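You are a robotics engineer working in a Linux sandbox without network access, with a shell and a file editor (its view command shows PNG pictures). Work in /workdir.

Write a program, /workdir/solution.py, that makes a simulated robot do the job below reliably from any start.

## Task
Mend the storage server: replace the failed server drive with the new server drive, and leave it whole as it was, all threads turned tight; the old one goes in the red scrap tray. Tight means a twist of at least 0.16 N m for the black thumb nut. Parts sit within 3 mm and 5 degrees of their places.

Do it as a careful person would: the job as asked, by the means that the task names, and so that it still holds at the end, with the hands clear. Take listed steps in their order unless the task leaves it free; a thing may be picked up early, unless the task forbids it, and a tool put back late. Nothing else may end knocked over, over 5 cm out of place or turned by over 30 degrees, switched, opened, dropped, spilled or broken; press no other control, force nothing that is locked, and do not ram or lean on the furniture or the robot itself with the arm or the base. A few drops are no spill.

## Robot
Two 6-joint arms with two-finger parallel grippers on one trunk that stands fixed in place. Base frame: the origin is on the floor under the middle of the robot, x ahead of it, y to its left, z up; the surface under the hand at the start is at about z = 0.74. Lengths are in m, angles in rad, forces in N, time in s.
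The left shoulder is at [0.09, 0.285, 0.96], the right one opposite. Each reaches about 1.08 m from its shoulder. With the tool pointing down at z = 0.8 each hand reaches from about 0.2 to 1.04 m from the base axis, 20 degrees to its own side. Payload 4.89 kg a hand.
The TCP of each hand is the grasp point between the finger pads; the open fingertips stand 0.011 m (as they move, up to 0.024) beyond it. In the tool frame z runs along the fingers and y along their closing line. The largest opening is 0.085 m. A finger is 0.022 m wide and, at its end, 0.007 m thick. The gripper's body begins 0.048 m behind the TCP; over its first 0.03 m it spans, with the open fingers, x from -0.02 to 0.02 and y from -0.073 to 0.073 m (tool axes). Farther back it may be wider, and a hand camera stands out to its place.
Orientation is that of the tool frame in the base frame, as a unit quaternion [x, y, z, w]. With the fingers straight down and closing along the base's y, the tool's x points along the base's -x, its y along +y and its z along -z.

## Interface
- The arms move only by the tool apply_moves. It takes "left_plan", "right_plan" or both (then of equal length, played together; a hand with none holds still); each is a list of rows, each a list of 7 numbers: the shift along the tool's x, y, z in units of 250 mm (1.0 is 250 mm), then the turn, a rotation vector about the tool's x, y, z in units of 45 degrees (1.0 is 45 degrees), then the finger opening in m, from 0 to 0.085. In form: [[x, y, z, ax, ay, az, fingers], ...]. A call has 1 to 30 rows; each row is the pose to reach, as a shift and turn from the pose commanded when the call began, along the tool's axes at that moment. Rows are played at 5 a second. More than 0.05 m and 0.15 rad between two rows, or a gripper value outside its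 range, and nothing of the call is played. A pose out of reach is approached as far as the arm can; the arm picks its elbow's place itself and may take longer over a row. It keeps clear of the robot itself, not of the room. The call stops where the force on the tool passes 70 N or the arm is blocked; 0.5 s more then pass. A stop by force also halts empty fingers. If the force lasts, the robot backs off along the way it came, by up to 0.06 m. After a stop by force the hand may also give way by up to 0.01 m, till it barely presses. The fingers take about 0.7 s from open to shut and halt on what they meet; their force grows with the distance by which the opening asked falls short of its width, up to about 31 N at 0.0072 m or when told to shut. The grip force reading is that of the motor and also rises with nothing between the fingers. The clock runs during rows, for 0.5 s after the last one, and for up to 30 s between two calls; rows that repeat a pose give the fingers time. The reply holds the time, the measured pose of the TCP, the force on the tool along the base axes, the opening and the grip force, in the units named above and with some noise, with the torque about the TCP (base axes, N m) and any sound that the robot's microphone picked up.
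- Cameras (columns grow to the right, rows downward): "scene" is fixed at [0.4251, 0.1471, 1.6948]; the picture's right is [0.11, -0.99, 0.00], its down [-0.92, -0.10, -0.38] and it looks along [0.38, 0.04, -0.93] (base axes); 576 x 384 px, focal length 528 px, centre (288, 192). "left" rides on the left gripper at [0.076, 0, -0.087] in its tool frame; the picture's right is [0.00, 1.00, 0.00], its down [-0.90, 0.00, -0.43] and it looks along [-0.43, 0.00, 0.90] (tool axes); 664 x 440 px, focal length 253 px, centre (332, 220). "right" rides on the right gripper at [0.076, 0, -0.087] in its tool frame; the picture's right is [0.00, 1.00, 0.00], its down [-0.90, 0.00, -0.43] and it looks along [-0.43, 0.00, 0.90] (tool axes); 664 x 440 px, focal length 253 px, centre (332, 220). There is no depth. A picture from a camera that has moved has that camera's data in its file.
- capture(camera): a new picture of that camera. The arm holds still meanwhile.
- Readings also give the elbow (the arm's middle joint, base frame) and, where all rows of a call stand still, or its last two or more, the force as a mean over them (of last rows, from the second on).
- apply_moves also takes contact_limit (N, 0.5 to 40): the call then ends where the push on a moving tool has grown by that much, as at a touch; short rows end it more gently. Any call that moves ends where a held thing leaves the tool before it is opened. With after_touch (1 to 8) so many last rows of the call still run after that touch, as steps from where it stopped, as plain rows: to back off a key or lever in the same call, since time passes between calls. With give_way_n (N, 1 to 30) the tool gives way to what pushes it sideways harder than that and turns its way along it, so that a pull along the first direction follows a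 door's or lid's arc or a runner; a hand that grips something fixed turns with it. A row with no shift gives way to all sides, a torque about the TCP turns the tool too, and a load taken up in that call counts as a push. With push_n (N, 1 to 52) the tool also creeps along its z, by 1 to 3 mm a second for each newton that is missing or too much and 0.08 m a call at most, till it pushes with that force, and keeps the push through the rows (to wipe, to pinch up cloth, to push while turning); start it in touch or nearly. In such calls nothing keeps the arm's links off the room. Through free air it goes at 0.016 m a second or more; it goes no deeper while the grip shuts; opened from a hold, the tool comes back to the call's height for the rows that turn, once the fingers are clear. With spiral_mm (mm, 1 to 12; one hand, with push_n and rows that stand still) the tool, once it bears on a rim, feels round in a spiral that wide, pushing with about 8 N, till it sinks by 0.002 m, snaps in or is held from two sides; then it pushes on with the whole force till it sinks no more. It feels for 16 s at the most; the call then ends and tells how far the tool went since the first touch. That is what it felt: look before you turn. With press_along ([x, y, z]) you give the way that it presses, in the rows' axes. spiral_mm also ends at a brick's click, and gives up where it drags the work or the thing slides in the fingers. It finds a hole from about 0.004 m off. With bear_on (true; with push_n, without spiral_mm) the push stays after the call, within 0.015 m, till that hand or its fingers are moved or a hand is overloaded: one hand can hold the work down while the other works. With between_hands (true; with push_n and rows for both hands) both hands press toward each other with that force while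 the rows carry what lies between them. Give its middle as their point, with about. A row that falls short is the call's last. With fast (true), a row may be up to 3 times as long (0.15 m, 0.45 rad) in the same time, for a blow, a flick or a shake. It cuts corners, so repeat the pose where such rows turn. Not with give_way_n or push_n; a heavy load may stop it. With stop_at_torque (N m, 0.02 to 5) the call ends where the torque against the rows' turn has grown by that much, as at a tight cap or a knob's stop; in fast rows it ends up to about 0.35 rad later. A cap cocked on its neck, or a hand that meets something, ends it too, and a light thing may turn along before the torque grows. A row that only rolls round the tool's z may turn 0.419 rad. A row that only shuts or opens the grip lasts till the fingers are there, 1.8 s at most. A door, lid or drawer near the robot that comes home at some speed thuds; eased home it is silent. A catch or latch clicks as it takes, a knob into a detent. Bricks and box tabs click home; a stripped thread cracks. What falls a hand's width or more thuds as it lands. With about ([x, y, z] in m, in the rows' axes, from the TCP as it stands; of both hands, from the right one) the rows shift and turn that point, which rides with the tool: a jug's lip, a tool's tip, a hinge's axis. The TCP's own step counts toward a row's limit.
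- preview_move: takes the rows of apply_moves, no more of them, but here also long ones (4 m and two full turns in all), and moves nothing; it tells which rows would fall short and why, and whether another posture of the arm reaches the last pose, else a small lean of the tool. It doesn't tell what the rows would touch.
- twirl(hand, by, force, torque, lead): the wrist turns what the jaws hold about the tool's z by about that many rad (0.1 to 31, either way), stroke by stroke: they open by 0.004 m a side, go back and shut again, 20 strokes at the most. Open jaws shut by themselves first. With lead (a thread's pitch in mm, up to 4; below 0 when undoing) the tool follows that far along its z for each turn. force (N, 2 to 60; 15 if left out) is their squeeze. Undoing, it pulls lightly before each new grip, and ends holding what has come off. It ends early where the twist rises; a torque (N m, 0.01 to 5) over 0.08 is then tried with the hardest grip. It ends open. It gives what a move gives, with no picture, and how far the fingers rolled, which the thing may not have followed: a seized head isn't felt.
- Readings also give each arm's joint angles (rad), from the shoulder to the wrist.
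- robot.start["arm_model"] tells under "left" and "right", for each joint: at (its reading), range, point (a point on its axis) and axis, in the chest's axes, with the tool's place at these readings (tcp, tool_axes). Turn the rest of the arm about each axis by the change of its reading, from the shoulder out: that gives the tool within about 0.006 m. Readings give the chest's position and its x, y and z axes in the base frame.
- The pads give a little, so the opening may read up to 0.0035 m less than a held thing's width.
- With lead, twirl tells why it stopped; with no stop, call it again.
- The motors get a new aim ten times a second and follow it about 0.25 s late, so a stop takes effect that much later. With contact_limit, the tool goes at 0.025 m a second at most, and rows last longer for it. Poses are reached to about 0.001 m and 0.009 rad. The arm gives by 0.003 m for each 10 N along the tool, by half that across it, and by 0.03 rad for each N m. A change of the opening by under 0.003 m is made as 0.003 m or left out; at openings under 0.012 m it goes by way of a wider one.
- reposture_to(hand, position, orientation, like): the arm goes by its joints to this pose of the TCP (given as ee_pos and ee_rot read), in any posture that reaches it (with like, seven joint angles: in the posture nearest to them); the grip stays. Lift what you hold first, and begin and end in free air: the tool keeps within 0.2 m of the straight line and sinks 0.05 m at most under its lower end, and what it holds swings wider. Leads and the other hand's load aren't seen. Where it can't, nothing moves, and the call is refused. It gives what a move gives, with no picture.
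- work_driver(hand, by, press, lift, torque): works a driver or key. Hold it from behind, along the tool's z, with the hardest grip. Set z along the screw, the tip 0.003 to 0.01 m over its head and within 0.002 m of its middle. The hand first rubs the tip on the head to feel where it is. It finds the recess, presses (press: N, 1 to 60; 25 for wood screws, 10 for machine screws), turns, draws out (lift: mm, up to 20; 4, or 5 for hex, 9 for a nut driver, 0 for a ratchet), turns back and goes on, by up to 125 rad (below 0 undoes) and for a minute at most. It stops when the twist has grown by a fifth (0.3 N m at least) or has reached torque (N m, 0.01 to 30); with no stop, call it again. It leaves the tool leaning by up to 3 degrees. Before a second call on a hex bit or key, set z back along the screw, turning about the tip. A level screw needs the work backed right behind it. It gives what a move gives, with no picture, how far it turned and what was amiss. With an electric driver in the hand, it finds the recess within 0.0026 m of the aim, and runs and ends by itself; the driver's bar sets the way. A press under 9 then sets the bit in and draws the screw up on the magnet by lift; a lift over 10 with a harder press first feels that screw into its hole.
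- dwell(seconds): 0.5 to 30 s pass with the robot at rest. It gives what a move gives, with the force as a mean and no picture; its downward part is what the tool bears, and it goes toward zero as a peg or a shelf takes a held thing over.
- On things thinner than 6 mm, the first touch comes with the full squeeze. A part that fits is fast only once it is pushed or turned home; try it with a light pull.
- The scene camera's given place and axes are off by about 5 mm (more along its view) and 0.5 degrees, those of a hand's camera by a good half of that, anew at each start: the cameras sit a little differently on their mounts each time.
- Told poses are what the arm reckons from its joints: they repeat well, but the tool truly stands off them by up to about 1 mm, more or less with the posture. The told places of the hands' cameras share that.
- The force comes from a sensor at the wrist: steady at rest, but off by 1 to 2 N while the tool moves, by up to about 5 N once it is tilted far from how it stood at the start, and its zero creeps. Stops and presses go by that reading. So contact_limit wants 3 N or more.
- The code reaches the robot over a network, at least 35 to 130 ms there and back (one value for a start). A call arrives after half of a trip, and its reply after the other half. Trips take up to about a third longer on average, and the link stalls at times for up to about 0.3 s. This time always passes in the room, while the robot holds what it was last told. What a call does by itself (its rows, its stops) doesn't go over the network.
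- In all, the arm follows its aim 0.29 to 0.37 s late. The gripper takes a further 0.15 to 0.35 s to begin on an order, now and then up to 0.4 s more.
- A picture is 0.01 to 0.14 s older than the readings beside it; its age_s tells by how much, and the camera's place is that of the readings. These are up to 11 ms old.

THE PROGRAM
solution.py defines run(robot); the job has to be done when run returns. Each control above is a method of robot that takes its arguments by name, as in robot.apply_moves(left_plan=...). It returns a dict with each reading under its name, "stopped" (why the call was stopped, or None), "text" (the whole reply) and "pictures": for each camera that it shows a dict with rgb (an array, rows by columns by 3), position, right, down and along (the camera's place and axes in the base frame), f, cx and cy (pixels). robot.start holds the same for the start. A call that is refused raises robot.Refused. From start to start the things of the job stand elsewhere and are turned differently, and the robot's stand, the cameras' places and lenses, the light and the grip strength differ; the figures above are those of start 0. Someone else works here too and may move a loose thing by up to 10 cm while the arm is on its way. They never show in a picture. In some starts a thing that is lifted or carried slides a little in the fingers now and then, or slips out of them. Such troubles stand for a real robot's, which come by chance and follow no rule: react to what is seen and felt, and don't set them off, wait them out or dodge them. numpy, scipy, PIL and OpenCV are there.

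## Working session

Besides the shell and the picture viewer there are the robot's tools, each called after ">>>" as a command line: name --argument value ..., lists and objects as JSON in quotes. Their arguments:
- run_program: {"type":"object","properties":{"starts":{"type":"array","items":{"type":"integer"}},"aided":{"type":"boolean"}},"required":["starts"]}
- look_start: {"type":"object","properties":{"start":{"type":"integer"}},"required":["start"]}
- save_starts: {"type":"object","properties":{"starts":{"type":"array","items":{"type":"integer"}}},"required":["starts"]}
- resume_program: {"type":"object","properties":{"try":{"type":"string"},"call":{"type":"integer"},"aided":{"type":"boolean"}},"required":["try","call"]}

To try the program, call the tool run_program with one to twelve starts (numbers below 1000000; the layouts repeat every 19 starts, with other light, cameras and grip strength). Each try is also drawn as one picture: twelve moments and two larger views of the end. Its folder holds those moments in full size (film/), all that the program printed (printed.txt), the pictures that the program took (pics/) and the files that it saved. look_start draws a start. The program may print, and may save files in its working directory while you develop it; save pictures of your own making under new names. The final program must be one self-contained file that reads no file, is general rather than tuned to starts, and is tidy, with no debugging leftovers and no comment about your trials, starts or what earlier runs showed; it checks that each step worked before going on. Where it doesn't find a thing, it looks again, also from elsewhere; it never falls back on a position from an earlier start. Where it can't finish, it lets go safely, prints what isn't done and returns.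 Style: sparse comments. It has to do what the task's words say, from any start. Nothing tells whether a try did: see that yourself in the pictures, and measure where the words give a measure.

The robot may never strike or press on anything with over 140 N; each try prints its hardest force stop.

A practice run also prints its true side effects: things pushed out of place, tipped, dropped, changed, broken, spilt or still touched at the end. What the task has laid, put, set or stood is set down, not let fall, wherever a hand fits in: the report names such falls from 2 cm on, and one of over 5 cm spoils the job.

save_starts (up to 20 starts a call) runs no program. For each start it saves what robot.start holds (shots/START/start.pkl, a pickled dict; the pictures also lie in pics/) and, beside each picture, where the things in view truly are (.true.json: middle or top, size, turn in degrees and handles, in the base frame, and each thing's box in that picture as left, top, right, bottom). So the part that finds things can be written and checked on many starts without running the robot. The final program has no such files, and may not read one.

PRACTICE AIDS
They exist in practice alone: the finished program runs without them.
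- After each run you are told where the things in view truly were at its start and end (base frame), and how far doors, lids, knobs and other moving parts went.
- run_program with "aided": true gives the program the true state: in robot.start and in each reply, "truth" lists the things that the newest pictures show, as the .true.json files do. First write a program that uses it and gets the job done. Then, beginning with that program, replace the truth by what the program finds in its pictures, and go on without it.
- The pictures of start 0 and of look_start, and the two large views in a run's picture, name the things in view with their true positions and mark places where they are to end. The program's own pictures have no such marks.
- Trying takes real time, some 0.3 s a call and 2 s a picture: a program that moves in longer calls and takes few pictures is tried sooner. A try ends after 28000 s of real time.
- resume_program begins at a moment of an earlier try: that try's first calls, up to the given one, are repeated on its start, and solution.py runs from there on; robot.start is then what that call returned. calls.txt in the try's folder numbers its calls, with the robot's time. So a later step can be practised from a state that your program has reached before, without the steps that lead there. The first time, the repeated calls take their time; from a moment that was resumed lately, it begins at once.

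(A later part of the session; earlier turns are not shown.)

```bash
cd /workdir; cat dev/p1.py dev/p2.py
```

```text
"""Swaps the failed drive of the storage server and closes the server again."""
import copy
from collections import namedtuple
from functools import partial
from itertools import product

import cv2
import numpy as np
from scipy.optimize import least_squares
from scipy.spatial.transform import Rotation

PI = np.pi
UP = np.array([0.0, 0.0, 1.0])
CAMERA = (0.076, 0.0, -0.087)


def wrap(angle, period=2 * PI):
    return (angle + period / 2) % period - period / 2


def frame(position=(0, 0, 0), yaw=0.0):
    T = np.eye(4)
    T[:3, :3] = Rotation.from_euler('z', yaw).as_matrix()
    T[:3, 3] = position
    return T


def twist(values):
    T = frame(values[:3])
    T[:3, :3] = Rotation.from_rotvec(values[3:]).as_matrix()
    return T


def untwist(T):
    return np.r_[T[:3, 3], Rotation.from_matrix(T[:3, :3]).as_rotvec()]


def place(T, points):
    return np.asarray(points, float) @ T[:3, :3].T + T[:3, 3]


def yaw_of(T):
    return np.arctan2(-T[0, 1], T[1, 1])


def lean_of(T):
    return np.arctan2(-T[2, 0], -T[2, 2])


def roll_of(T):
    """The slope of the tool's closing line; a slight one is taken as none."""
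    return np.arcsin(np.clip(T[2, 1], -1, 1)) if abs(T[2, 1]) > 0.03 else 0.0


def gap(a, b):
    """Horizontal distance between two frames."""
    return np.linalg.norm(a[:2, 3] - b[:2, 3])


def tool(position, yaw=0.0, lean=0.0, roll=0.0):
    """Fingers down. At yaw 0 the camera is on the robot's side; a positive lean lowers it."""
    return frame(position, yaw) @ twist([0, 0, 0, roll, 0, 0]) @ twist([0, 0, 0, 0, PI - lean, 0])


def raised(T, height):
    return frame(UP * height) @ T


def at_height(T, z):
    return raised(T, z - T[2, 3])


def tilt_of(T):
    return np.arccos(np.clip(T[2, 2], -1, 1))


def covers(T, half, point):
    return np.all(np.abs((point[:2] - T[:2, 3]) @ frame(yaw=yaw_of(T))[:2, :2]) < half)


def corners(T, part, margin=0.0):
    x, y = np.add(part.half, margin)
    return place(T, [(a, b, c) for a in (-x, x) for b in (-y, y) for c in (part.bottom - margin, part.top + margin)])


class View:
    """One picture. `mount` is the camera's correction, shared with its arm and refined in place."""

    def __init__(self, picture, mount=None, tool_pose=None, opening=0.085):
        self.rgb = picture['rgb'].astype(np.float32)
        self.f = picture['f']
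        self.centre = np.array([picture['cx'], picture['cy']]) - 0.5
        self.told = frame(picture['position'] if tool_pose is None else place(tool_pose, CAMERA))
        self.told[:3, :3] = np.column_stack([picture[k] for k in ('right', 'down', 'along')])
        self.mount = np.zeros(6) if mount is None else mount
        self.tool = tool_pose
        r, g, b = cv2.split(self.rgb)
        green, red = g - (r + b) / 2, r - (g + b) / 2
        white = self.rgb.min(-1)
        self.channels = {'grey': (r + g + b) / 3, 'white': white, 'lit': 2 * self.rgb.max(-1) - white,
                         'green': green, 'red': red, 'vivid': np.maximum(green, red)}
        self.clear = np.ones(r.shape, np.float32)
        if tool_pose is not None:
            self.mask_gripper(opening)

    def camera(self, mount=None):
        return self.told @ twist(self.mount if mount is None else mount)

    def project(self, points, mount=None):
        C = self.camera(mount)
        local = (points - C[:3, 3]) @ C[:3, :3]
        return self.centre + self.f * local[..., :2] / np.maximum(local[..., 2:], 1e-3)

    def mask_gripper(self, opening):
        half, tip = opening / 2, finger_tip(opening)
        boxes = [(0.012, half - 0.001, half + 0.009, tip - 0.04, tip),
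                 (0.009, half + 0.006, half + 0.017, tip - 0.04, tip - 0.012),
                 (0.02, half * 0.75, half + 0.012, -0.06, tip - 0.042),
                 (0.012, half * 0.75, half + 0.028, -0.06, tip - 0.04),
                 (0.012, half * 0.4, 0.045 + half * 0.7, -0.075, tip - 0.055),
                 (0.022, 0, 0.04, -0.085, -0.058)]
        margin = 5 if self.mount.any() else 21
        for side in (-1, 1):
            for x, y0, y1, z0, z1 in boxes:
                self.mask(place(self.tool, [(a, side * b, c) for a in (-x, x) for b in (y0, y1) for c in (z0, z1)]))
        self.clear = cv2.erode(self.clear, np.ones((margin, margin), np.uint8))

    def mask(self, points):
        cv2.fillConvexPoly(self.clear, cv2.convexHull(self.project(points).astype(np.int32)), 0)

    def without(self, solids):
        view = copy.copy(self)
        view.clear = self.clear.copy()
        for points in solids:
            view.mask(points)
        return view

    def sample(self, image, pixels):
        pixels = np.asarray(pixels, np.float32)
        flat = pixels.reshape(-1, pixels.shape[-2], 2)
        values = cv2.remap(image, flat, None, cv2.INTER_LINEAR, borderValue=0)
        return values.reshape(pixels.shape[:-1] + image.shape[2:])

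    def plan_view(self, image, T, half, step):
        """The image as it lies on the xy plane of T (rows along x), and where it is seen."""
        xs, ys = (np.arange(-round(h / step), round(h / step) + 1) * step for h in half)
        grid = np.stack([*np.meshgrid(xs, ys, indexing='ij'), np.zeros((len(xs), len(ys)))], -1)
        pixels = self.project(place(T, grid))
        return self.sample(image, pixels), self.sample(self.clear, pixels) > 0.99

    def mean(self, channel, points):
        pixels = self.project(np.asarray(points))
        seen = self.sample(self.clear, pixels) > 0.99
        return np.median(self.sample(self.channels[channel], pixels)[seen]) if seen.sum() > 2 else np.nan


def finger_tip(opening):
    return np.interp(opening, [0, 0.025, 0.045, 0.07, 0.085], [0.024, 0.0235, 0.0215, 0.016, 0.011])


def edge(start, end, outward, count, channel, sign, limit=1.0):
    """Samples of a straight edge; sign 1 is brighter inside, -1 darker inside, 0 either."""
    start, end = np.array(start, float), np.array(end, float)
    along = (end - start) / np.linalg.norm(end - start)
    return [(start + (end - start) * t, along, np.array(outward, float), channel, sign, limit)
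            for t in (np.arange(count) + 1) / (count + 1)]


def outline(x, y, z, hx, hy, counts, channel, sign, limit=1.0):
    edges = []
    for s in (-1, 1):
        edges += edge((x - hx, y + s * hy, z), (x + hx, y + s * hy, z), (0, s, 0), counts[0], channel, sign, limit)
        edges += edge((x + s * hx, y - hy, z), (x + s * hx, y + hy, z), (s, 0, 0), counts[1], channel, sign)
    return edges


def arc(x, y, z, radius, angles, channel, sign):
    return [(np.array([x + radius * c, y + radius * s, z]), np.array([-s, c, 0]), np.array([c, s, 0]),
             channel, sign, 1.0) for c, s in zip(np.cos(angles), np.sin(angles))]


def find_edges(view, model, T, span):
    """Looks across each model edge for the picture's edge; also counts the edges that agree and those in view."""
    model = [e for e in model if e[5] >= span]
    points, along, outward, channel, sign, _ = (np.array(column) for column in zip(*model))
    at = view.project(place(T, points))
    tangent = view.project(place(T, points + 1e-4 * along)) - at
    tangent /= np.linalg.norm(tangent, axis=1, keepdims=True)
    normal = tangent[:, ::-1] * [1, -1]
    scale = np.sum((view.project(place(T, points + 1e-4 * outward)) - at) * normal, 1) / 1e-4
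    normal *= np.sign(scale)[:, None]
    reach = np.clip(np.abs(scale) * span, 1.6, 24)
    offsets = np.arange(-np.ceil(reach.max()) - 1.5, np.ceil(reach.max()) + 1.6, 0.5)
    line = at[:, None] + offsets[:, None] * normal[:, None]
    profile = np.zeros(line.shape[:2])
    for name in set(channel):
        rows = channel == name
        profile[rows] = np.mean([view.sample(view.channels[name], line[rows] + k * tangent[rows, None])
                                 for k in (-1, 0, 1)], 0)
    drop = profile[:, :-3] - profile[:, 3:]
    drop = np.where(sign[:, None] == 0, np.abs(drop), drop * sign[:, None])
    offsets = (offsets[:-3] + offsets[3:]) / 2
    clear = view.sample(view.clear, line) > 0.99
    peak = np.zeros_like(drop, bool)
    peak[:, 1:-1] = (drop[:, 1:-1] >= drop[:, :-2]) & (drop[:, 1:-1] > drop[:, 2:])
    near = np.abs(offsets) / reach[:, None]
    merit = drop * (1 - 0.5 * near ** 2) * (peak & (near <= 1) & clear[:, :-3] & clear[:, 3:])
    best = np.clip(merit.argmax(1), 1, len(offsets) - 2)
    rows = np.arange(len(best))
    seen = view.sample(view.clear, at) > 0.99
    found = seen & (merit[rows, best] > 6)
    a, b, c = (drop[rows, best + k] for k in (-1, 0, 1))
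    shift = offsets[best] + 0.25 * (a - c) / np.minimum(a - 2 * b + c, -1e-6)
    pixels = at + shift[:, None] * normal
    return (points[found], pixels[found], normal[found]), np.sum(found & (np.abs(shift) < 0.8)), seen.sum()


def agreement(view, model, T, span=0.001):
    _, good, seen = find_edges(view, model, T, span)
    return good / max(seen, 0.25 * len(model))


def support(view, model, T, span=0.001):
    _, good, seen = find_edges(view, model, T, span)
    return 2 * good - seen


def misfit(view, match, T, mount=None):
    points, pixels, normals = match
    return np.sum((view.project(place(T, points), mount) - pixels) * normals, 1)


def soften(residual, scale):
    return scale * np.sign(residual) * np.sqrt(np.log1p((residual / scale) ** 2))


FLAT = (0.03, 0.03, 1e-5, 1e-5, 1e-5, 0.2)
LEVEL = (0.03, 0.03, 0.002, 1e-5, 1e-5, 0.2)
FREE = (0.03, 0.03, 0.02, 0.1, 0.1, 0.2)


def fit(views, model, guess, freedom=FLAT, spans=(0.006, 0.004, 0.002, 0.001)):
    """Refines a pose on the edges of the views; returns it with the share of edges that agree."""
    freedom = np.array(freedom)
    x = np.zeros(6)
    for span in spans:
        T = guess @ twist(x * freedom)
        matches = [find_edges(v, model, T, span)[0] for v in views]
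        scale = max(0.4, span * 400)

        def residual(values):
            moved = guess @ twist(values * freedom)
            return np.concatenate([soften(misfit(v, m, moved), scale) for v, m in zip(views, matches)] + [values])
        x = least_squares(residual, x, method='lm', max_nfev=100).x
    T = guess @ twist(x * freedom)
    return T, np.mean([agreement(v, model, T, spans[-1]) for v in views])


def draw(patches, xs, ys, step):
    image = np.zeros((len(xs), len(ys)), np.float32)
    for x, y, hx, hy, value in patches:
        if hy is None:
            inside = hx - np.hypot(xs[:, None] - x, ys - y)
        else:
            inside = np.minimum(hx - abs(xs[:, None] - x), hy - abs(ys - y))
        image += np.clip(inside / step + 0.5, 0, 1) * (value - image)
    return image


def search(view, pattern, centre, radius, yaws, step, count=1, slope=np.eye(4)):
    """The best matches of a flat pattern around a point, as (score, frame), best first."""
    channel, half, patches = pattern
    xs, ys = (np.arange(-round(h / step), round(h / step) + 1) * step for h in half)
    template = cv2.GaussianBlur(draw(patches, xs, ys, step), (0, 0), 1.0)
    apart = min(half)
    found = []
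    for yaw in yaws:
        T = frame(centre) @ slope @ frame(yaw=yaw)
        image, seen = view.plan_view(view.channels[channel], T, np.add(half, radius), step)
        if not seen.any():
            continue
        image[~seen] = np.median(image[seen])
        image = cv2.GaussianBlur(image, (0, 0), 1.0)
        score = cv2.matchTemplate(image, template, cv2.TM_CCOEFF_NORMED)
        middle = np.s_[len(xs) // 2:len(xs) // 2 + score.shape[0], len(ys) // 2:len(ys) // 2 + score.shape[1]]
        level, square, share = (cv2.blur(a, template.shape[::-1])[middle] for a in (image, image ** 2, 1.0 * seen))
        spread = np.sqrt(np.maximum(square - level ** 2, 0))
        score *= spread / np.hypot(spread, 5) * np.clip(share * 2, 0, 1)
        for _ in range(count):
            i, j = np.unravel_index(score.argmax(), score.shape)
            offset = np.subtract((i, j), np.array(score.shape) // 2) * step
            found.append((score[i, j], T @ frame((*offset, 0))))
            cv2.circle(score, (int(j), int(i)), int(apart / step), -1, -1)
    best = []
    for score, T in sorted(found, key=lambda m: -m[0]):
        if all(gap(T, other) > apart for _, other in best):
            best.append((score, T))
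    return best[:count]
```

```bash
cd /workdir; cat dev/p3.py
```

```text
# Heights over the bench, and sizes. The server's frame lies in the middle of its hood's top, y along it.
BENCH = 0.74
SERVER_TOP, HOOD_HEIGHT = 0.118, 0.048
NUT_HEIGHT, NUT_COLLAR, NUT_RADIUS, COLLAR_RADIUS = 0.018, 0.005, 0.0117, 0.006
KNURL = UP * (NUT_COLLAR + NUT_HEIGHT) / 2
STUDS, BAYS, BAY_TOP = (0.07, -0.07), (0.045, 0.015, -0.015, -0.045), -0.008
DRIVE_LENGTH, SPARE_TOP, TRAY_FLOOR, TRAY_RIM = 0.1, 0.104, 0.004, 0.028
PITCH, THREAD = 0.0008, 0.005
VENT_PITCH = 0.006
ALL_YAWS = np.radians(np.arange(-90, 90, 6))

Part = namedtuple('Part', 'name half bottom top')
NUT = Part('nut', (NUT_RADIUS, NUT_RADIUS), 0, NUT_HEIGHT)
HOOD = Part('hood', (0.05, 0.084), -HOOD_HEIGHT, 0)
FAILED = Part('failed drive', (0.035, 0.005), -DRIVE_LENGTH, 0)
SPARE = FAILED._replace(name='new drive')
SERVER = Part('server', HOOD.half, -SERVER_TOP, 0)
HANDLE = Part('handle', (0.008, 0.027), 0, 0.02)

HOOD_EDGES = outline(0, 0, 0, 0.05, 0.084, (14, 20), 'grey', 0) + [
    e for x in (-0.03, 0.03) for k in range(-8, 9)
    for e in outline(x, VENT_PITCH * k, 0, 0.011, 0.001, (3, 1), 'grey', -1, limit=0.0025)]
HOOD_PATTERN = ('white', (0.056, 0.09), [
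    (0, 0, 0.056, 0.09, 0.4), (0, 0, 0.05, 0.084, 1), (0, 0, 0.009, 0.027, 0.1),
    (0.03, 0, 0.011, 0.05, 0.65), (-0.03, 0, 0.011, 0.05, 0.65),
    (0, 0.07, 0.012, None, 0.55), (0, -0.07, 0.012, None, 0.55)])
HOLDER_PATTERN = ('green', (0.072, 0.054), [(0, 0, 0.06, 0.0425, 1), (0, 0, 0.035, 0.012, 0.7)])
STRIP_PATTERN = ('green', (0.036, 0.0075), [(0, 0, 0.03, 0.0042, 1), (0, 0, 0.006, 0.003, 0.5)])
TRAY_PATTERN = ('red', (0.087, 0.072), [(0, 0, 0.075, 0.06, 1)])
TRAY_EDGES = outline(0, 0, 0, 0.075, 0.06, (15, 12), 'red', 1)
NUT_PATTERN = ('lit', (0.021, 0.021), [(0, 0, 0.021, 0.021, 1), (0, 0, 0.0135, None, 0)])
NUT_HULLS = [[(radius * np.cos(a), radius * np.sin(a), z) for a in np.arange(24) * PI / 12 for z in ends]
             for radius, ends in ((NUT_RADIUS, (NUT_COLLAR, NUT_HEIGHT)), (COLLAR_RADIUS, (0, NUT_COLLAR)))]
# A nut comes to rest upright, upside down, on collar and knurl, or on its side: (tilt, heading).
NUT_POSTURES = [(0, 0), (PI, 0)] + [(tilt, k * PI / 18) for tilt in (0.72, PI / 2) for k in range(36)]


def strip_edges(y=0.0, z=0.0, channel='green'):
    return outline(0, y, z, 0.0302, 0.0042, (12, 4), channel, 1)


def nut_edges(view, T):
    """The outline of an upright nut (frame at its foot): far half of the top, near half of the knurl's base."""
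    camera = place(np.linalg.inv(T), view.camera()[:3, 3])
    towards = np.arctan2(camera[1], camera[0])
    half = np.linspace(-1.45, 1.45, 21)
    return (arc(0, 0, NUT_HEIGHT, NUT_RADIUS, towards + PI + half, 'lit', -1)
            + arc(0, 0, NUT_COLLAR, NUT_RADIUS, towards + half, 'lit', -1))


def like(T, reference):
    """T, turned by half a turn if that brings it nearer to the reference."""
    return T if abs(wrap(yaw_of(T) - yaw_of(reference))) <= PI / 2 else T @ frame(yaw=PI)


def attempts(guess):
    """Search windows (radius, yaws), first the near one."""
    yield 0.012, yaw_of(guess) + np.radians(np.arange(-6, 7, 3))
    yield 0.13, yaw_of(guess) + ALL_YAWS


def fit_hood(view, T, freedom):
    T, share = fit([view], HOOD_EDGES, T, freedom)
    for _ in range(3):
        # The vents repeat, so the fit may have caught the wrong ones.
        shift = max(range(-12, 13), key=lambda k: support(view, HOOD_EDGES, T @ frame((0, k * VENT_PITCH, 0))))
        if shift == 0:
            break
        T, share = fit([view], HOOD_EDGES, T @ frame((0, shift * VENT_PITCH, 0)), freedom, (0.002, 0.001))
    return T, share


def see_hood(view, guess, freedom=FREE):
    best, most = fit_hood(view, guess, freedom)
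    slope = frame(-guess[:3, 3]) @ guess @ frame(yaw=-yaw_of(guess))
    for radius, yaws in attempts(guess):
        if most > 0.86:
            break
        for _, T in search(view, HOOD_PATTERN, guess[:3, 3], radius, yaws, 0.002, 2, slope):
            T, share = fit_hood(view, T, freedom)
            if share > most:
                best, most = T, share
    return best if most > 0.75 else None


def see_server(view, guess):
    """The closed server, whose height is known."""
    hood = see_hood(view, guess, LEVEL)
    return None if hood is None else at_height(hood, guess[2, 3])


def see_case(view, guess, bays=BAYS):
    """The open server, by the strips of the drives in these bays and by its rim."""
    pattern = ('vivid', (0.04, 0.08), [(0, y, 0.03, 0.0042, 1) for y in bays])
    strips = [e for y in bays for e in strip_edges(y, BAY_TOP, 'vivid')]
    rim = outline(0, 0, -HOOD_HEIGHT, 0.0501, 0.0842, (8, 12), 'grey', 0)
    for radius, yaws in attempts(guess):
        fits = [fit([view], strips, T @ frame((x, 0, -BAY_TOP)), LEVEL, (0.003, 0.002, 0.001))
                for _, T in search(view, pattern, guess[:3, 3] + BAY_TOP * UP, radius, yaws, 0.0015, 3)
                for x in (0, -0.004, 0.004)]
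        for T, share in sorted(fits, key=lambda m: -m[1]):
            if share > 0.55 and agreement(view, rim, T, 0.002) > 0.3 and abs(T[2, 3] - guess[2, 3]) < 0.005:
                return at_height(T, guess[2, 3])
    return None


def see_strip(view, guess, radius):
    yaws = yaw_of(guess) + np.radians(np.arange(-9, 10, 3))
    for score, T in search(view, STRIP_PATTERN, guess[:3, 3], radius, yaws, 0.001):
        T, share = fit([view], strip_edges(), T, FLAT, (0.003, 0.002, 0.001))
        if score > 0.4 and share > 0.6:
            return T
    return None


def holders(view, centre, radius, yaws):
    """Places where the new drive may stand, as (score, frame of its top)."""
    found = []
    for score, T in search(view, HOLDER_PATTERN, centre - (SPARE_TOP - 0.006) * UP, radius, yaws, 0.003, 3):
        T = raised(T, SPARE_TOP - 0.006)
        strips = search(view, STRIP_PATTERN, T[:3, 3], 0.015, yaw_of(T) + np.radians([-8, -4, 0, 4, 8]), 0.0015)
        found += [((score + more) / 2, top) for more, top in strips]
    return sorted(found, key=lambda m: -m[0])


def see_spare(view, guess):
    found = see_strip(view, guess, 0.008)
    if found is None:
        for score, T in holders(view, guess[:3, 3], 0.13, yaw_of(guess) + ALL_YAWS):
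            found = see_strip(view, T, 0.005) if score > 0.45 else None
            if found is not None:
                break
    return found


def see_tray(view, guess):
    """The tray by its rim, whatever lies in it."""
    starts = [guess]
    for yaws in np.array_split(yaw_of(guess) + ALL_YAWS, 5):
        starts += [T for _, T in search(view, TRAY_PATTERN, guess[:3, 3], 0.13, yaws, 0.003, 3)]
    rim = [0.96 * e[0] for e in TRAY_EDGES]
    fits = [fit([view], TRAY_EDGES, T, FLAT, (0.012, 0.008, 0.004, 0.002)) for T in starts]
    trays = [T for T, share in fits if share > 0.55 and view.mean('red', place(T, rim)) > 20]
    return max(trays, key=lambda T: support(view, TRAY_EDGES, T, 0.002), default=None)


def see_nut(view, guess):
    """An upright nut close to the guess."""
    for score, T in search(view, NUT_PATTERN, guess[:3, 3] + KNURL, 0.01, [0], 0.0015):
        T = frame(-KNURL) @ T
        T, share = fit([view], nut_edges(view, T), T, (0.03, 0.03) + (1e-5,) * 4, (0.004, 0.002, 0.001))
        if score > 0.45 and share > 0.65:
            return T
    return None


def underside(nut):
    return place(nut, NUT_HULLS)[..., 2].min()


def shows_mark(view, top):
    """Whether this face bears the white line of a nut's top."""
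    rings = [[(r * np.cos(a), r * np.sin(a), 0) for a in np.arange(36) * PI / 18] for r in (0.004, 0.006, 0.008)]
    white = view.sample(view.channels['white'], view.project(place(top, rings)))
    return np.median(white.max(1)) - np.median(white) > 50


def nut_posture(views, point):
    """How a nut lies near this point of a level surface, by its silhouettes; returns (likeness, frame)."""
    plane, step, size = frame(point + KNURL), 0.0005, 54
    sights = []
    for view in views:
        lit, seen = view.plan_view(view.channels['lit'], plane, (0.037, 0.037), step)
        if seen.mean() > 0.3:
            dark = np.clip((0.6 - lit / (np.percentile(lit[seen], 70) + 1)) / 0.12, -1, 1)
            sights.append((view.camera()[:3, 3], np.float32(dark * seen), np.float32(seen)))
    best = (0.0, None)
    for tilt, heading in NUT_POSTURES if len(sights) > 1 else []:
        T = frame(point, heading) @ twist([0, 0, 0, 0, tilt, 0]) @ frame(-KNURL)
        T = raised(T, point[2] - underside(T))
        match, weight = 0, 0
        for eye, dark, seen in sights:
            shape = np.zeros((2 * size + 1, 2 * size + 1), np.float32)
            for rays in place(T, NUT_HULLS) - eye:
                cast = eye + rays * (plane[2, 3] - eye[2]) / rays[:, 2:] - point
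                cv2.fillConvexPoly(shape, cv2.convexHull(np.int32(np.round(cast[:, 1::-1] / step + size))), 1)
            around = cv2.dilate(shape, np.ones((13, 13), np.uint8))
            match = match + cv2.matchTemplate(dark, 2 * shape - around, cv2.TM_CCORR)
            weight = weight + np.maximum(cv2.matchTemplate(seen, around, cv2.TM_CCORR), 0.6 * around.sum())
        likeness = match / weight
        if likeness.max() > best[0]:
            shift = np.subtract(np.unravel_index(likeness.argmax(), likeness.shape), len(likeness) // 2) * step
            best = (likeness.max(), frame((*shift, 0)) @ T)
    likeness, T = best
    if T is not None and abs(T[2, 2]) > 0.99:
        top = frame((*T[:2, 3], point[2] + NUT_HEIGHT))
        upright = sum(shows_mark(view, top) for view in views) >= 2
        T = raised(top, -NUT_HEIGHT) if upright else top @ twist([0, 0, 0, PI, 0, 0])
    return likeness, T


def dark_spots(views, centre):
    """Points of the level surface through the centre where something like a nut shows."""
    spots = []
    for view in views:
        for score, T in search(view, NUT_PATTERN, centre + KNURL, 0.2, [0], 0.002, 6):
            point = T[:3, 3] - KNURL
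            if score > 0.4 and all(np.linalg.norm(point - other) > 0.008 for other in spots):
                spots.append(point)
    return spots


def stud_is_bare(view, server, stud):
    ring = [(0.007 * np.cos(a), stud + 0.007 * np.sin(a), 0.02) for a in np.arange(12) * PI / 6]
    sheet = [(x, 0.9 * stud, 0) for x in (-0.04, -0.03, -0.02, 0.02, 0.03, 0.04)]
    return view.mean('lit', place(server, ring)) > 0.4 * view.mean('lit', place(server, sheet))


def strip_colour(view, T):
    points = place(T, [(x, 0, 0) for x in np.linspace(-0.028, 0.028, 29)])
    return next((colour for colour in ('red', 'green') if view.mean(colour, points) > 20), None)


def redness(view, T, half):
    """The share of red in a level patch, as far as it is in view."""
    red, seen = view.plan_view(view.channels['red'], T, half, 0.002)
    return np.mean(red[seen] > 20) if seen.mean() > 0.2 else 1.0


def tray_is_there(view, tray):
    return redness(view, tray, (0.072, 0.057)) > 0.85


def tray_is_empty(view, tray):
    return redness(view, raised(tray, TRAY_FLOOR + 0.01 - TRAY_RIM), (0.05, 0.035)) > 0.75


def held_nut(view, guess):
    """The nut between the fingers; the picture tells its shift along the tool's x, the height is taken as given."""
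    rim = [e for e in nut_edges(view, guess) if abs(e[2][0]) > 0.6]
    T, share = fit([view], rim, guess, (0.005,) + (1e-5,) * 5, (0.006, 0.003, 0.0015))
    return T if share > 0.5 else None


def held_drive(view, guess):
    """A drive pinched by its faces (frame at its top), seen on its edge."""
    near = np.sign(place(np.linalg.inv(guess), view.camera()[:3, 3])[0])
    x, half = 0.035 * near, 0.0047
    model = strip_edges() + edge((x, -half, -DRIVE_LENGTH), (x, half, -DRIVE_LENGTH), (0, 0, -1), 4, 'grey', -1)
    for s in (-1, 1):
        model += edge((x, s * half, -0.02), (x, s * half, -DRIVE_LENGTH), (0, s, 0), 12, 'grey', -1)
    T, share = fit([view], model, guess, (0.01, 0.0005, 0.01, 0.01, 0.1, 0.005), (0.012, 0.008, 0.004, 0.002, 0.001))
    return T if share > 0.6 else None


def calibrate(views, hood, mount, height):
    """Finds how the camera sits on the hand from several views of the hood; returns the hood's frame."""
    matches = []
    for view in views:
        T = see_hood(view, hood)
        if T is not None:
            matches.append((view, find_edges(view, HOOD_EDGES, like(T, hood), 0.001)[0]))
    if len(matches) < len(views) - 1:
        return None
    start = frame((*hood[:2, 3], height), yaw_of(hood))

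    def residual(x):
        T = start @ frame(x[:3], x[3])
        return np.concatenate([soften(misfit(v, m, T, x[4:]), 0.5) for v, m in matches]
                              + [x[4:] / 0.005, 3 * soften(x[2:3] / 0.001, 1.0)])
    x = least_squares(residual, np.r_[np.zeros(4), mount], x_scale=0.001).x
    T = start @ frame(x[:3], x[3])
    if max(np.median(np.abs(misfit(v, m, T, x[4:]))) for v, m in matches) > 0.5:
        return None
    mount[:] = x[4:]
    return T


class Floor:
    """Where the bench is bare, judged by its colour."""
    STEP, HALF = 0.005, (0.4, 0.5)

    def __init__(self, views, origin):
        self.origin = origin
        xs, ys = (np.arange(-round(h / self.STEP), round(h / self.STEP) + 1) * self.STEP for h in self.HALF)
        self.points = np.stack(np.meshgrid(xs + origin[0], ys + origin[1], indexing='ij'), -1)
        bare = np.zeros(self.points.shape[:2], bool)
        near = np.linalg.norm(self.points - origin[:2], axis=-1) < 0.25
        for view in views:
            image, seen = view.plan_view(cv2.GaussianBlur(view.rgb, (0, 0), 1.0), frame(origin), self.HALF, self.STEP)
            total = image.sum(-1) + 1
            hue = image[..., ::2] / total[..., None]
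            lit = seen & near & (total > 120)
            if lit.sum() < 100:
                continue
            counts, *bins = np.histogram2d(*hue[lit].T, bins=50, range=[(0, 0.3), (0.3, 0.7)])
            if counts.max() < 5:
                continue
            peak = np.unravel_index(cv2.GaussianBlur(counts, (0, 0), 1.5).argmax(), counts.shape)
            alike = np.linalg.norm(hue - [b[k] + (b[1] - b[0]) / 2 for b, k in zip(bins, peak)], axis=-1) < 0.04
            level = total / np.median(total[alike & lit])
            bare |= seen & alike & (level > 0.5) & (level < 1.7)
        self.bare = cv2.medianBlur(bare.astype(np.uint8), 3)

    def is_bare(self, point):
        return self.bare.flat[np.linalg.norm(self.points - point[:2], axis=-1).argmin()]

    def room(self, boxes):
        """Distance of each point from the nearest thing or edge."""
        bare = self.bare.copy()
        for T, half, _ in boxes:
            local = (self.points - T[:2, 3]) @ frame(yaw=yaw_of(T))[:2, :2]
            bare[np.all(np.abs(local) < half, -1)] = 0
        bare[[0, -1]] = bare[:, [0, -1]] = 0
        return cv2.distanceTransform(bare, cv2.DIST_L2, 5) * self.STEP

    def places(self, boxes, half, yaws, margin, near):
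        """Frames on the bench for a footprint, the roomiest (up to the margin) and nearest first."""
        room = self.room(boxes)
        ticks = np.arange(-20, 21) * self.STEP
        cells = np.stack(np.meshgrid(ticks, ticks, indexing='ij'), -1)
        cost = 0.03 * np.linalg.norm(self.points - near[:2], axis=-1) + 0.02 * self.points[..., 0]
        merits = []
        for rank, yaw in enumerate(yaws):
            footprint = np.all(np.abs(cells @ frame(yaw=yaw)[:2, :2]) <= half, -1)
            left = cv2.erode(room, footprint.astype(np.uint8))
            merits.append(np.where(left > 0.3 * margin, np.minimum(left, margin) - cost - 0.0002 * rank, -np.inf))
        merits = np.array(merits)[:, ::2, ::2]
        for index in np.argsort(-merits, axis=None)[:np.isfinite(merits).sum()]:
            k, i, j = np.unravel_index(index, merits.shape)
            yield frame((*self.points[2 * i, 2 * j], self.origin[2]), yaws[k])
```

```bash
cd /workdir; cat dev/p4.py
```

```text
SHUT, WIDE = 0.0, 0.085
SAFE, CLEAR, HIGH = BENCH + 0.19, BENCH + 0.146, BENCH + 0.27
LEANS = (0, -0.3, 0.3, -0.55, 0.55, -0.8)
SEEK = [(0, 0, 0)] + [(r * np.cos(a), r * np.sin(a), 0) for r, count in ((0.0012, 6), (0.0024, 12))
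                      for a in np.linspace(0, 2 * PI, count, endpoint=False)]


class Trouble(Exception):
    """A step did not work; it may be tried again."""


class Lost(Trouble):
    """A part is not where it should be; `where` is its last known frame."""

    def __init__(self, text, where):
        super().__init__(text)
        self.where = where


def hand_spheres(pose, opening):
    """The hand as spheres: centres and radii."""
    half = opening / 2
    spheres = [(0, 0, -0.07, 0.022), (0, 0, -0.14, 0.056), (0, 0, -0.19, 0.056), (0, 0, -0.24, 0.06),
               (0.08, 0, -0.1, 0.03)]
    spheres += [(0.044 * np.cos(a), 0.044 * np.sin(a), -0.095, 0.012) for a in np.arange(16) * PI / 8]
    for side in (-1, 1):
        spheres += [(0, side * (half + 0.002), 0.008, 0.012), (0, side * (half + 0.006), -0.015, 0.014),
                    (0, side * (half + 0.012), -0.04, 0.018), (0, side * (0.044 + half / 4), -0.065, 0.02)]
        spheres += [(x, side * (half + 0.0035), finger_tip(opening) - 0.002, 0.005) for x in (-0.008, 0.008)]
    spheres = np.array(spheres)
    return place(pose, spheres[:, :3]), spheres[:, 3]


def clearance(pose, opening, boxes):
    """Least distance between the hand and upright boxes (frame, half size, top)."""
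    centres, radii = hand_spheres(pose, opening)
    least = np.inf
    for T, size, top in boxes:
        local = (centres[:, :2] - T[:2, 3]) @ frame(yaw=yaw_of(T))[:2, :2]
        beyond = np.maximum(np.column_stack([np.abs(local) - size, centres[:, 2] - top]), 0)
        least = min(least, np.min(np.linalg.norm(beyond, axis=1) - radii))
    return least


def delivering(target, held, point=(0, 0, 0)):
    """The tool pose that brings a thing, held at `held` in the tool's frame, to the target."""
    pose = target @ np.linalg.inv(held)
    pose = tool((0, 0, 0), yaw_of(pose), lean_of(pose))
    pose[:3, 3] = place(target, point) - place(pose @ held, point)
    return pose


def fingertips(pose):
    """The height of the fingers' lowest corner."""
    return place(pose, [(x, 0, finger_tip(SHUT)) for x in (-0.011, 0.011)])[:, 2].min()


def righting(held):
    """The tool's pose over the origin at which a held nut comes down most nearly upright."""
    pose = min((tool((0, 0, 0), 0, lean) for lean in LEANS), key=lambda T: tilt_of(T @ held) + 0.3 * abs(lean_of(T)))
    nut = pose @ held
    return frame((*-place(nut, KNURL)[:2], -min(underside(nut), fingertips(pose)))) @ pose


def pinches(nut):
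    """Tool poses that pinch a lying nut, each with a cost: mainly the tilt that it has to leave in the nut."""
    count = 4 if 0.1 < tilt_of(nut) < 3 else 12
    for yaw, lean, shift in product(yaw_of(nut) + np.arange(count) * 2 * PI / count, LEANS, (0, -0.005, 0.005)):
        pose = tool(place(nut, KNURL), yaw, lean) @ frame((shift - 0.007 * lean, 0, -0.0185))
        pose = raised(pose, max(0, underside(nut) + 0.002 - fingertips(pose)))
        held = np.linalg.inv(pose) @ nut
        if abs(place(held, KNURL)[0]) < 0.007:
            yield pose, tilt_of(righting(held) @ held) + 0.2 * abs(lean) + 150 * abs(shift)


def alike(a, b):
    """Whether two tool poses put the fingers in much the same place."""
    return gap(a, b) < 0.02 and a[:3, 2] @ b[:3, 2] > 0.95 and abs(a[:3, 1] @ b[:3, 1]) > 0.8


class Arm:
    def __init__(self, robot, hand):
        self.robot, self.hand = robot, hand
        self.side = 1 if hand == 'left' else -1
        self.shoulder = np.array([0.06, 0.42 * self.side, 0.96])
        self.rest = tool((0.45, 0.47 * self.side, 1.1))
        self.mount = np.zeros(6)
        self.opening, self.heard = WIDE, ''
        self.load = self.held = self.gauge = None
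        self.read(robot.start)

    def read(self, reply):
        self.pose = frame(reply[self.hand + '_ee_pos'])
        self.pose[:3, :3] = Rotation.from_quat(reply[self.hand + '_ee_rot']).as_matrix()
        self.aim = self.pose
        self.width = reply[self.hand + '_gripper_width']
        self.squeeze = reply[self.hand + '_grip_force']
        self.heard += ' '.join(line for line in reply.get('text', '').splitlines() if line.startswith('heard'))
        stopped = reply.get('stopped') or ''
        if self.load and (self.width < 0.5 * self.gauge or 'left the tool' in stopped):
            part, self.load = self.load, None
            raise Lost(f'the {part.name} slipped out of the fingers', self.pose @ self.held)
        return stopped

    @property
    def height(self):
        return self.pose[2, 3]

    def wrist(self, pose):
        """The wrist's place seen from the shoulder, and the azimuth of the arm's plane."""
        v = pose[:3, 3] - 0.242 * pose[:3, 2] - self.shoulder
        return v, np.arctan2(v[1], v[0]) + self.side * np.arcsin(0.134 / max(np.hypot(v[0], v[1]), 0.14))

    def yaw(self, pose):
        azimuth = self.wrist(pose)[1]
        return azimuth + wrap(yaw_of(pose) - azimuth)

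    def slack(self, pose):
        """How much farther the arm could stretch at this pose."""
        v, azimuth = self.wrist(pose)
        normal = np.array([-np.sin(azimuth), np.cos(azimuth), 0])
        link = np.cross(pose[:3, 2], normal)
        v = v - 0.1 * link / np.linalg.norm(link)
        return 0.817 - np.linalg.norm(v - normal * (v @ normal))

    def ease(self, poses):
        if any(abs(self.yaw(pose) - self.wrist(pose)[1]) > 2.93 for pose in poses):
            return -1.0
        return min(self.slack(pose) for pose in poses)

    def within(self, pose):
        """The pose, drawn towards the shoulder as far as reach demands."""
        pose = pose.copy()
        while self.slack(pose) < 0.006 and gap(pose, frame(self.shoulder)) > 0.3:
            pose[:2, 3] += 0.002 * (self.shoulder[:2] - pose[:2, 3]) / gap(pose, frame(self.shoulder))
        return pose

    def play(self, poses, **options):
        rows = []
        for pose in poses:
            step = untwist(np.linalg.inv(self.aim) @ pose)
            rows.append([float(v) for v in (*step[:3] / 0.25, *step[3:] / (PI / 4), self.opening)])
        stopped = self.read(self.robot.apply_moves(**{self.hand + '_plan': rows}, **options))
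        # Rows count from the commanded pose, of which the reading is only a rough measure.
        error = untwist(np.linalg.inv(poses[-1]) @ self.pose)
        if not stopped and 'push_n' not in options and np.linalg.norm(error[:3]) < 0.003:
            self.aim = poses[-1] @ twist(0.3 * error)
        return stopped

    def line(self, target, step):
        start, end = (np.r_[T[:3, 3], self.yaw(T), lean_of(T), roll_of(T)] for T in (self.aim, target))
        change = end - start
        count = int(np.ceil(max(np.linalg.norm(change[:3]) / step, np.linalg.norm(change[3:]) / 0.13, 1)))
        return [tool(v[:3], *v[3:]) for v in start + change * np.arange(1, count + 1)[:, None] / count]

    def move(self, target, step=0.04, limit=None, loose=False):
        """Goes straight to the target, or as straight as reach allows if loose; returns whether a touch ended it."""
        options = {'contact_limit': limit} if limit else {}
        short = 0
        while short < 3:
            poses = [self.within(pose) if loose else pose for pose in self.line(target, step)]
            last = len(poses) <= 22
            stopped = self.play(poses[:22] + poses[-1:] * (2 if last and not limit else 0), **options)
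            if limit and 'as much as was asked' in stopped:
                return True
            if stopped:
                raise Trouble(f'the {self.hand} arm was stopped')
            if np.linalg.norm(self.pose[:3, 3] - poses[:22][-1][:3, 3]) > 0.004:
                short += 1
            elif last:
                return False
        raise Trouble(f'the {self.hand} arm fell short')

    def align(self, target):
        for _ in range(3):
            self.move(target)
            if gap(self.pose, target) < 0.0005:
                return

    def lower(self, target):
        """Goes to a pose where nothing should be in the way, feeling for what is."""
        for _ in range(2):
            if not self.move(target, 0.004, limit=5) or self.height < target[2, 3] + 0.002:
                return
            self.move(raised(self.aim, 0.004))
        raise Trouble('something is in the way')

    def touch(self, target, beyond=0.008):
        """Goes down slowly till it bears; returns how far above the target that was."""
        if not self.move(raised(target, -beyond), 0.0015, limit=4):
            return -np.inf
        return self.height - target[2, 3]

    def is_caught(self, lift=0.012, force=6):
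        """Lifts the load a little; tells whether something holds it back."""
        return self.move(raised(self.aim, lift), 0.002, limit=force)

    def seek(self, target, lift, tolerance, beyond):
        """Lowers the load to the target, trying round about it for as long as it catches higher up."""
        for offset in SEEK:
            pose = frame(offset) @ target
            self.align(raised(pose, lift))
            above = self.touch(pose, beyond)
            if above < tolerance:
                return above
            lift = above + 0.004
            self.move(raised(self.aim, 0.004))
        raise Trouble(f'the {self.load.name} does not go into its place')

    def cruising(self, pose):
        """The height at which the hand and its load clear everything on the bench."""
        if not self.load:
            return SAFE
        return max(SAFE, CLEAR + pose[2, 3] - corners(pose @ self.held, self.load)[:, 2].min())

    def rise(self, height=0.0):
        height = max(height, self.cruising(self.aim))
        if self.height < height - 0.003:
            self.move(at_height(self.aim, height), 0.02, loose=True)

    def travel(self, target):
        """Goes over everything to the target, or to above it."""
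        height = max(self.cruising(target), self.cruising(tool(target[:3, 3], 0, lean_of(self.aim))))
        self.rise(height)
        self.move(at_height(target, max(height, target[2, 3])), 0.025 if self.load else 0.035, loose=True)

    def park(self):
        if gap(self.pose, self.rest) > 0.01:
            self.travel(self.rest)

    def jaws(self, opening):
        self.opening, self.load = opening, None
        self.play([self.aim] * 2)

    def release(self):
        self.jaws(min(self.width + 0.015, WIDE))

    def hold(self, part, T):
        self.load, self.held, self.gauge = part, np.linalg.inv(self.pose) @ T, self.width

    def grasp(self, part, T, width, tolerance=0.0035):
        opening = self.opening
        self.jaws(SHUT)
        if abs(self.width - width) > tolerance:
            self.jaws(opening)
            raise Trouble(f'the fingers missed the {part.name}')
        self.hold(part, T)

    def twirl(self, by, **options):
        """Turns a nut along its thread; returns why that stopped and how far the fingers rolled."""
        reply = self.robot.twirl(hand=self.hand, by=by, force=30, lead=float(np.sign(by)) * PITCH * 1000, **options)
        stopped = self.read(reply)
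        self.opening = SHUT if self.squeeze > 5 else self.width
        return stopped, abs(np.sum(reply.get('fingers rolled', 0.0)))

    def look(self, at_load=False):
        picture = self.robot.capture(camera=self.hand)['pictures'][self.hand]
        view = View(picture, self.mount, self.pose, self.width)
        if self.load and not at_load:
            view.mask(corners(self.pose @ self.held, self.load, 0.003))
        return view
```

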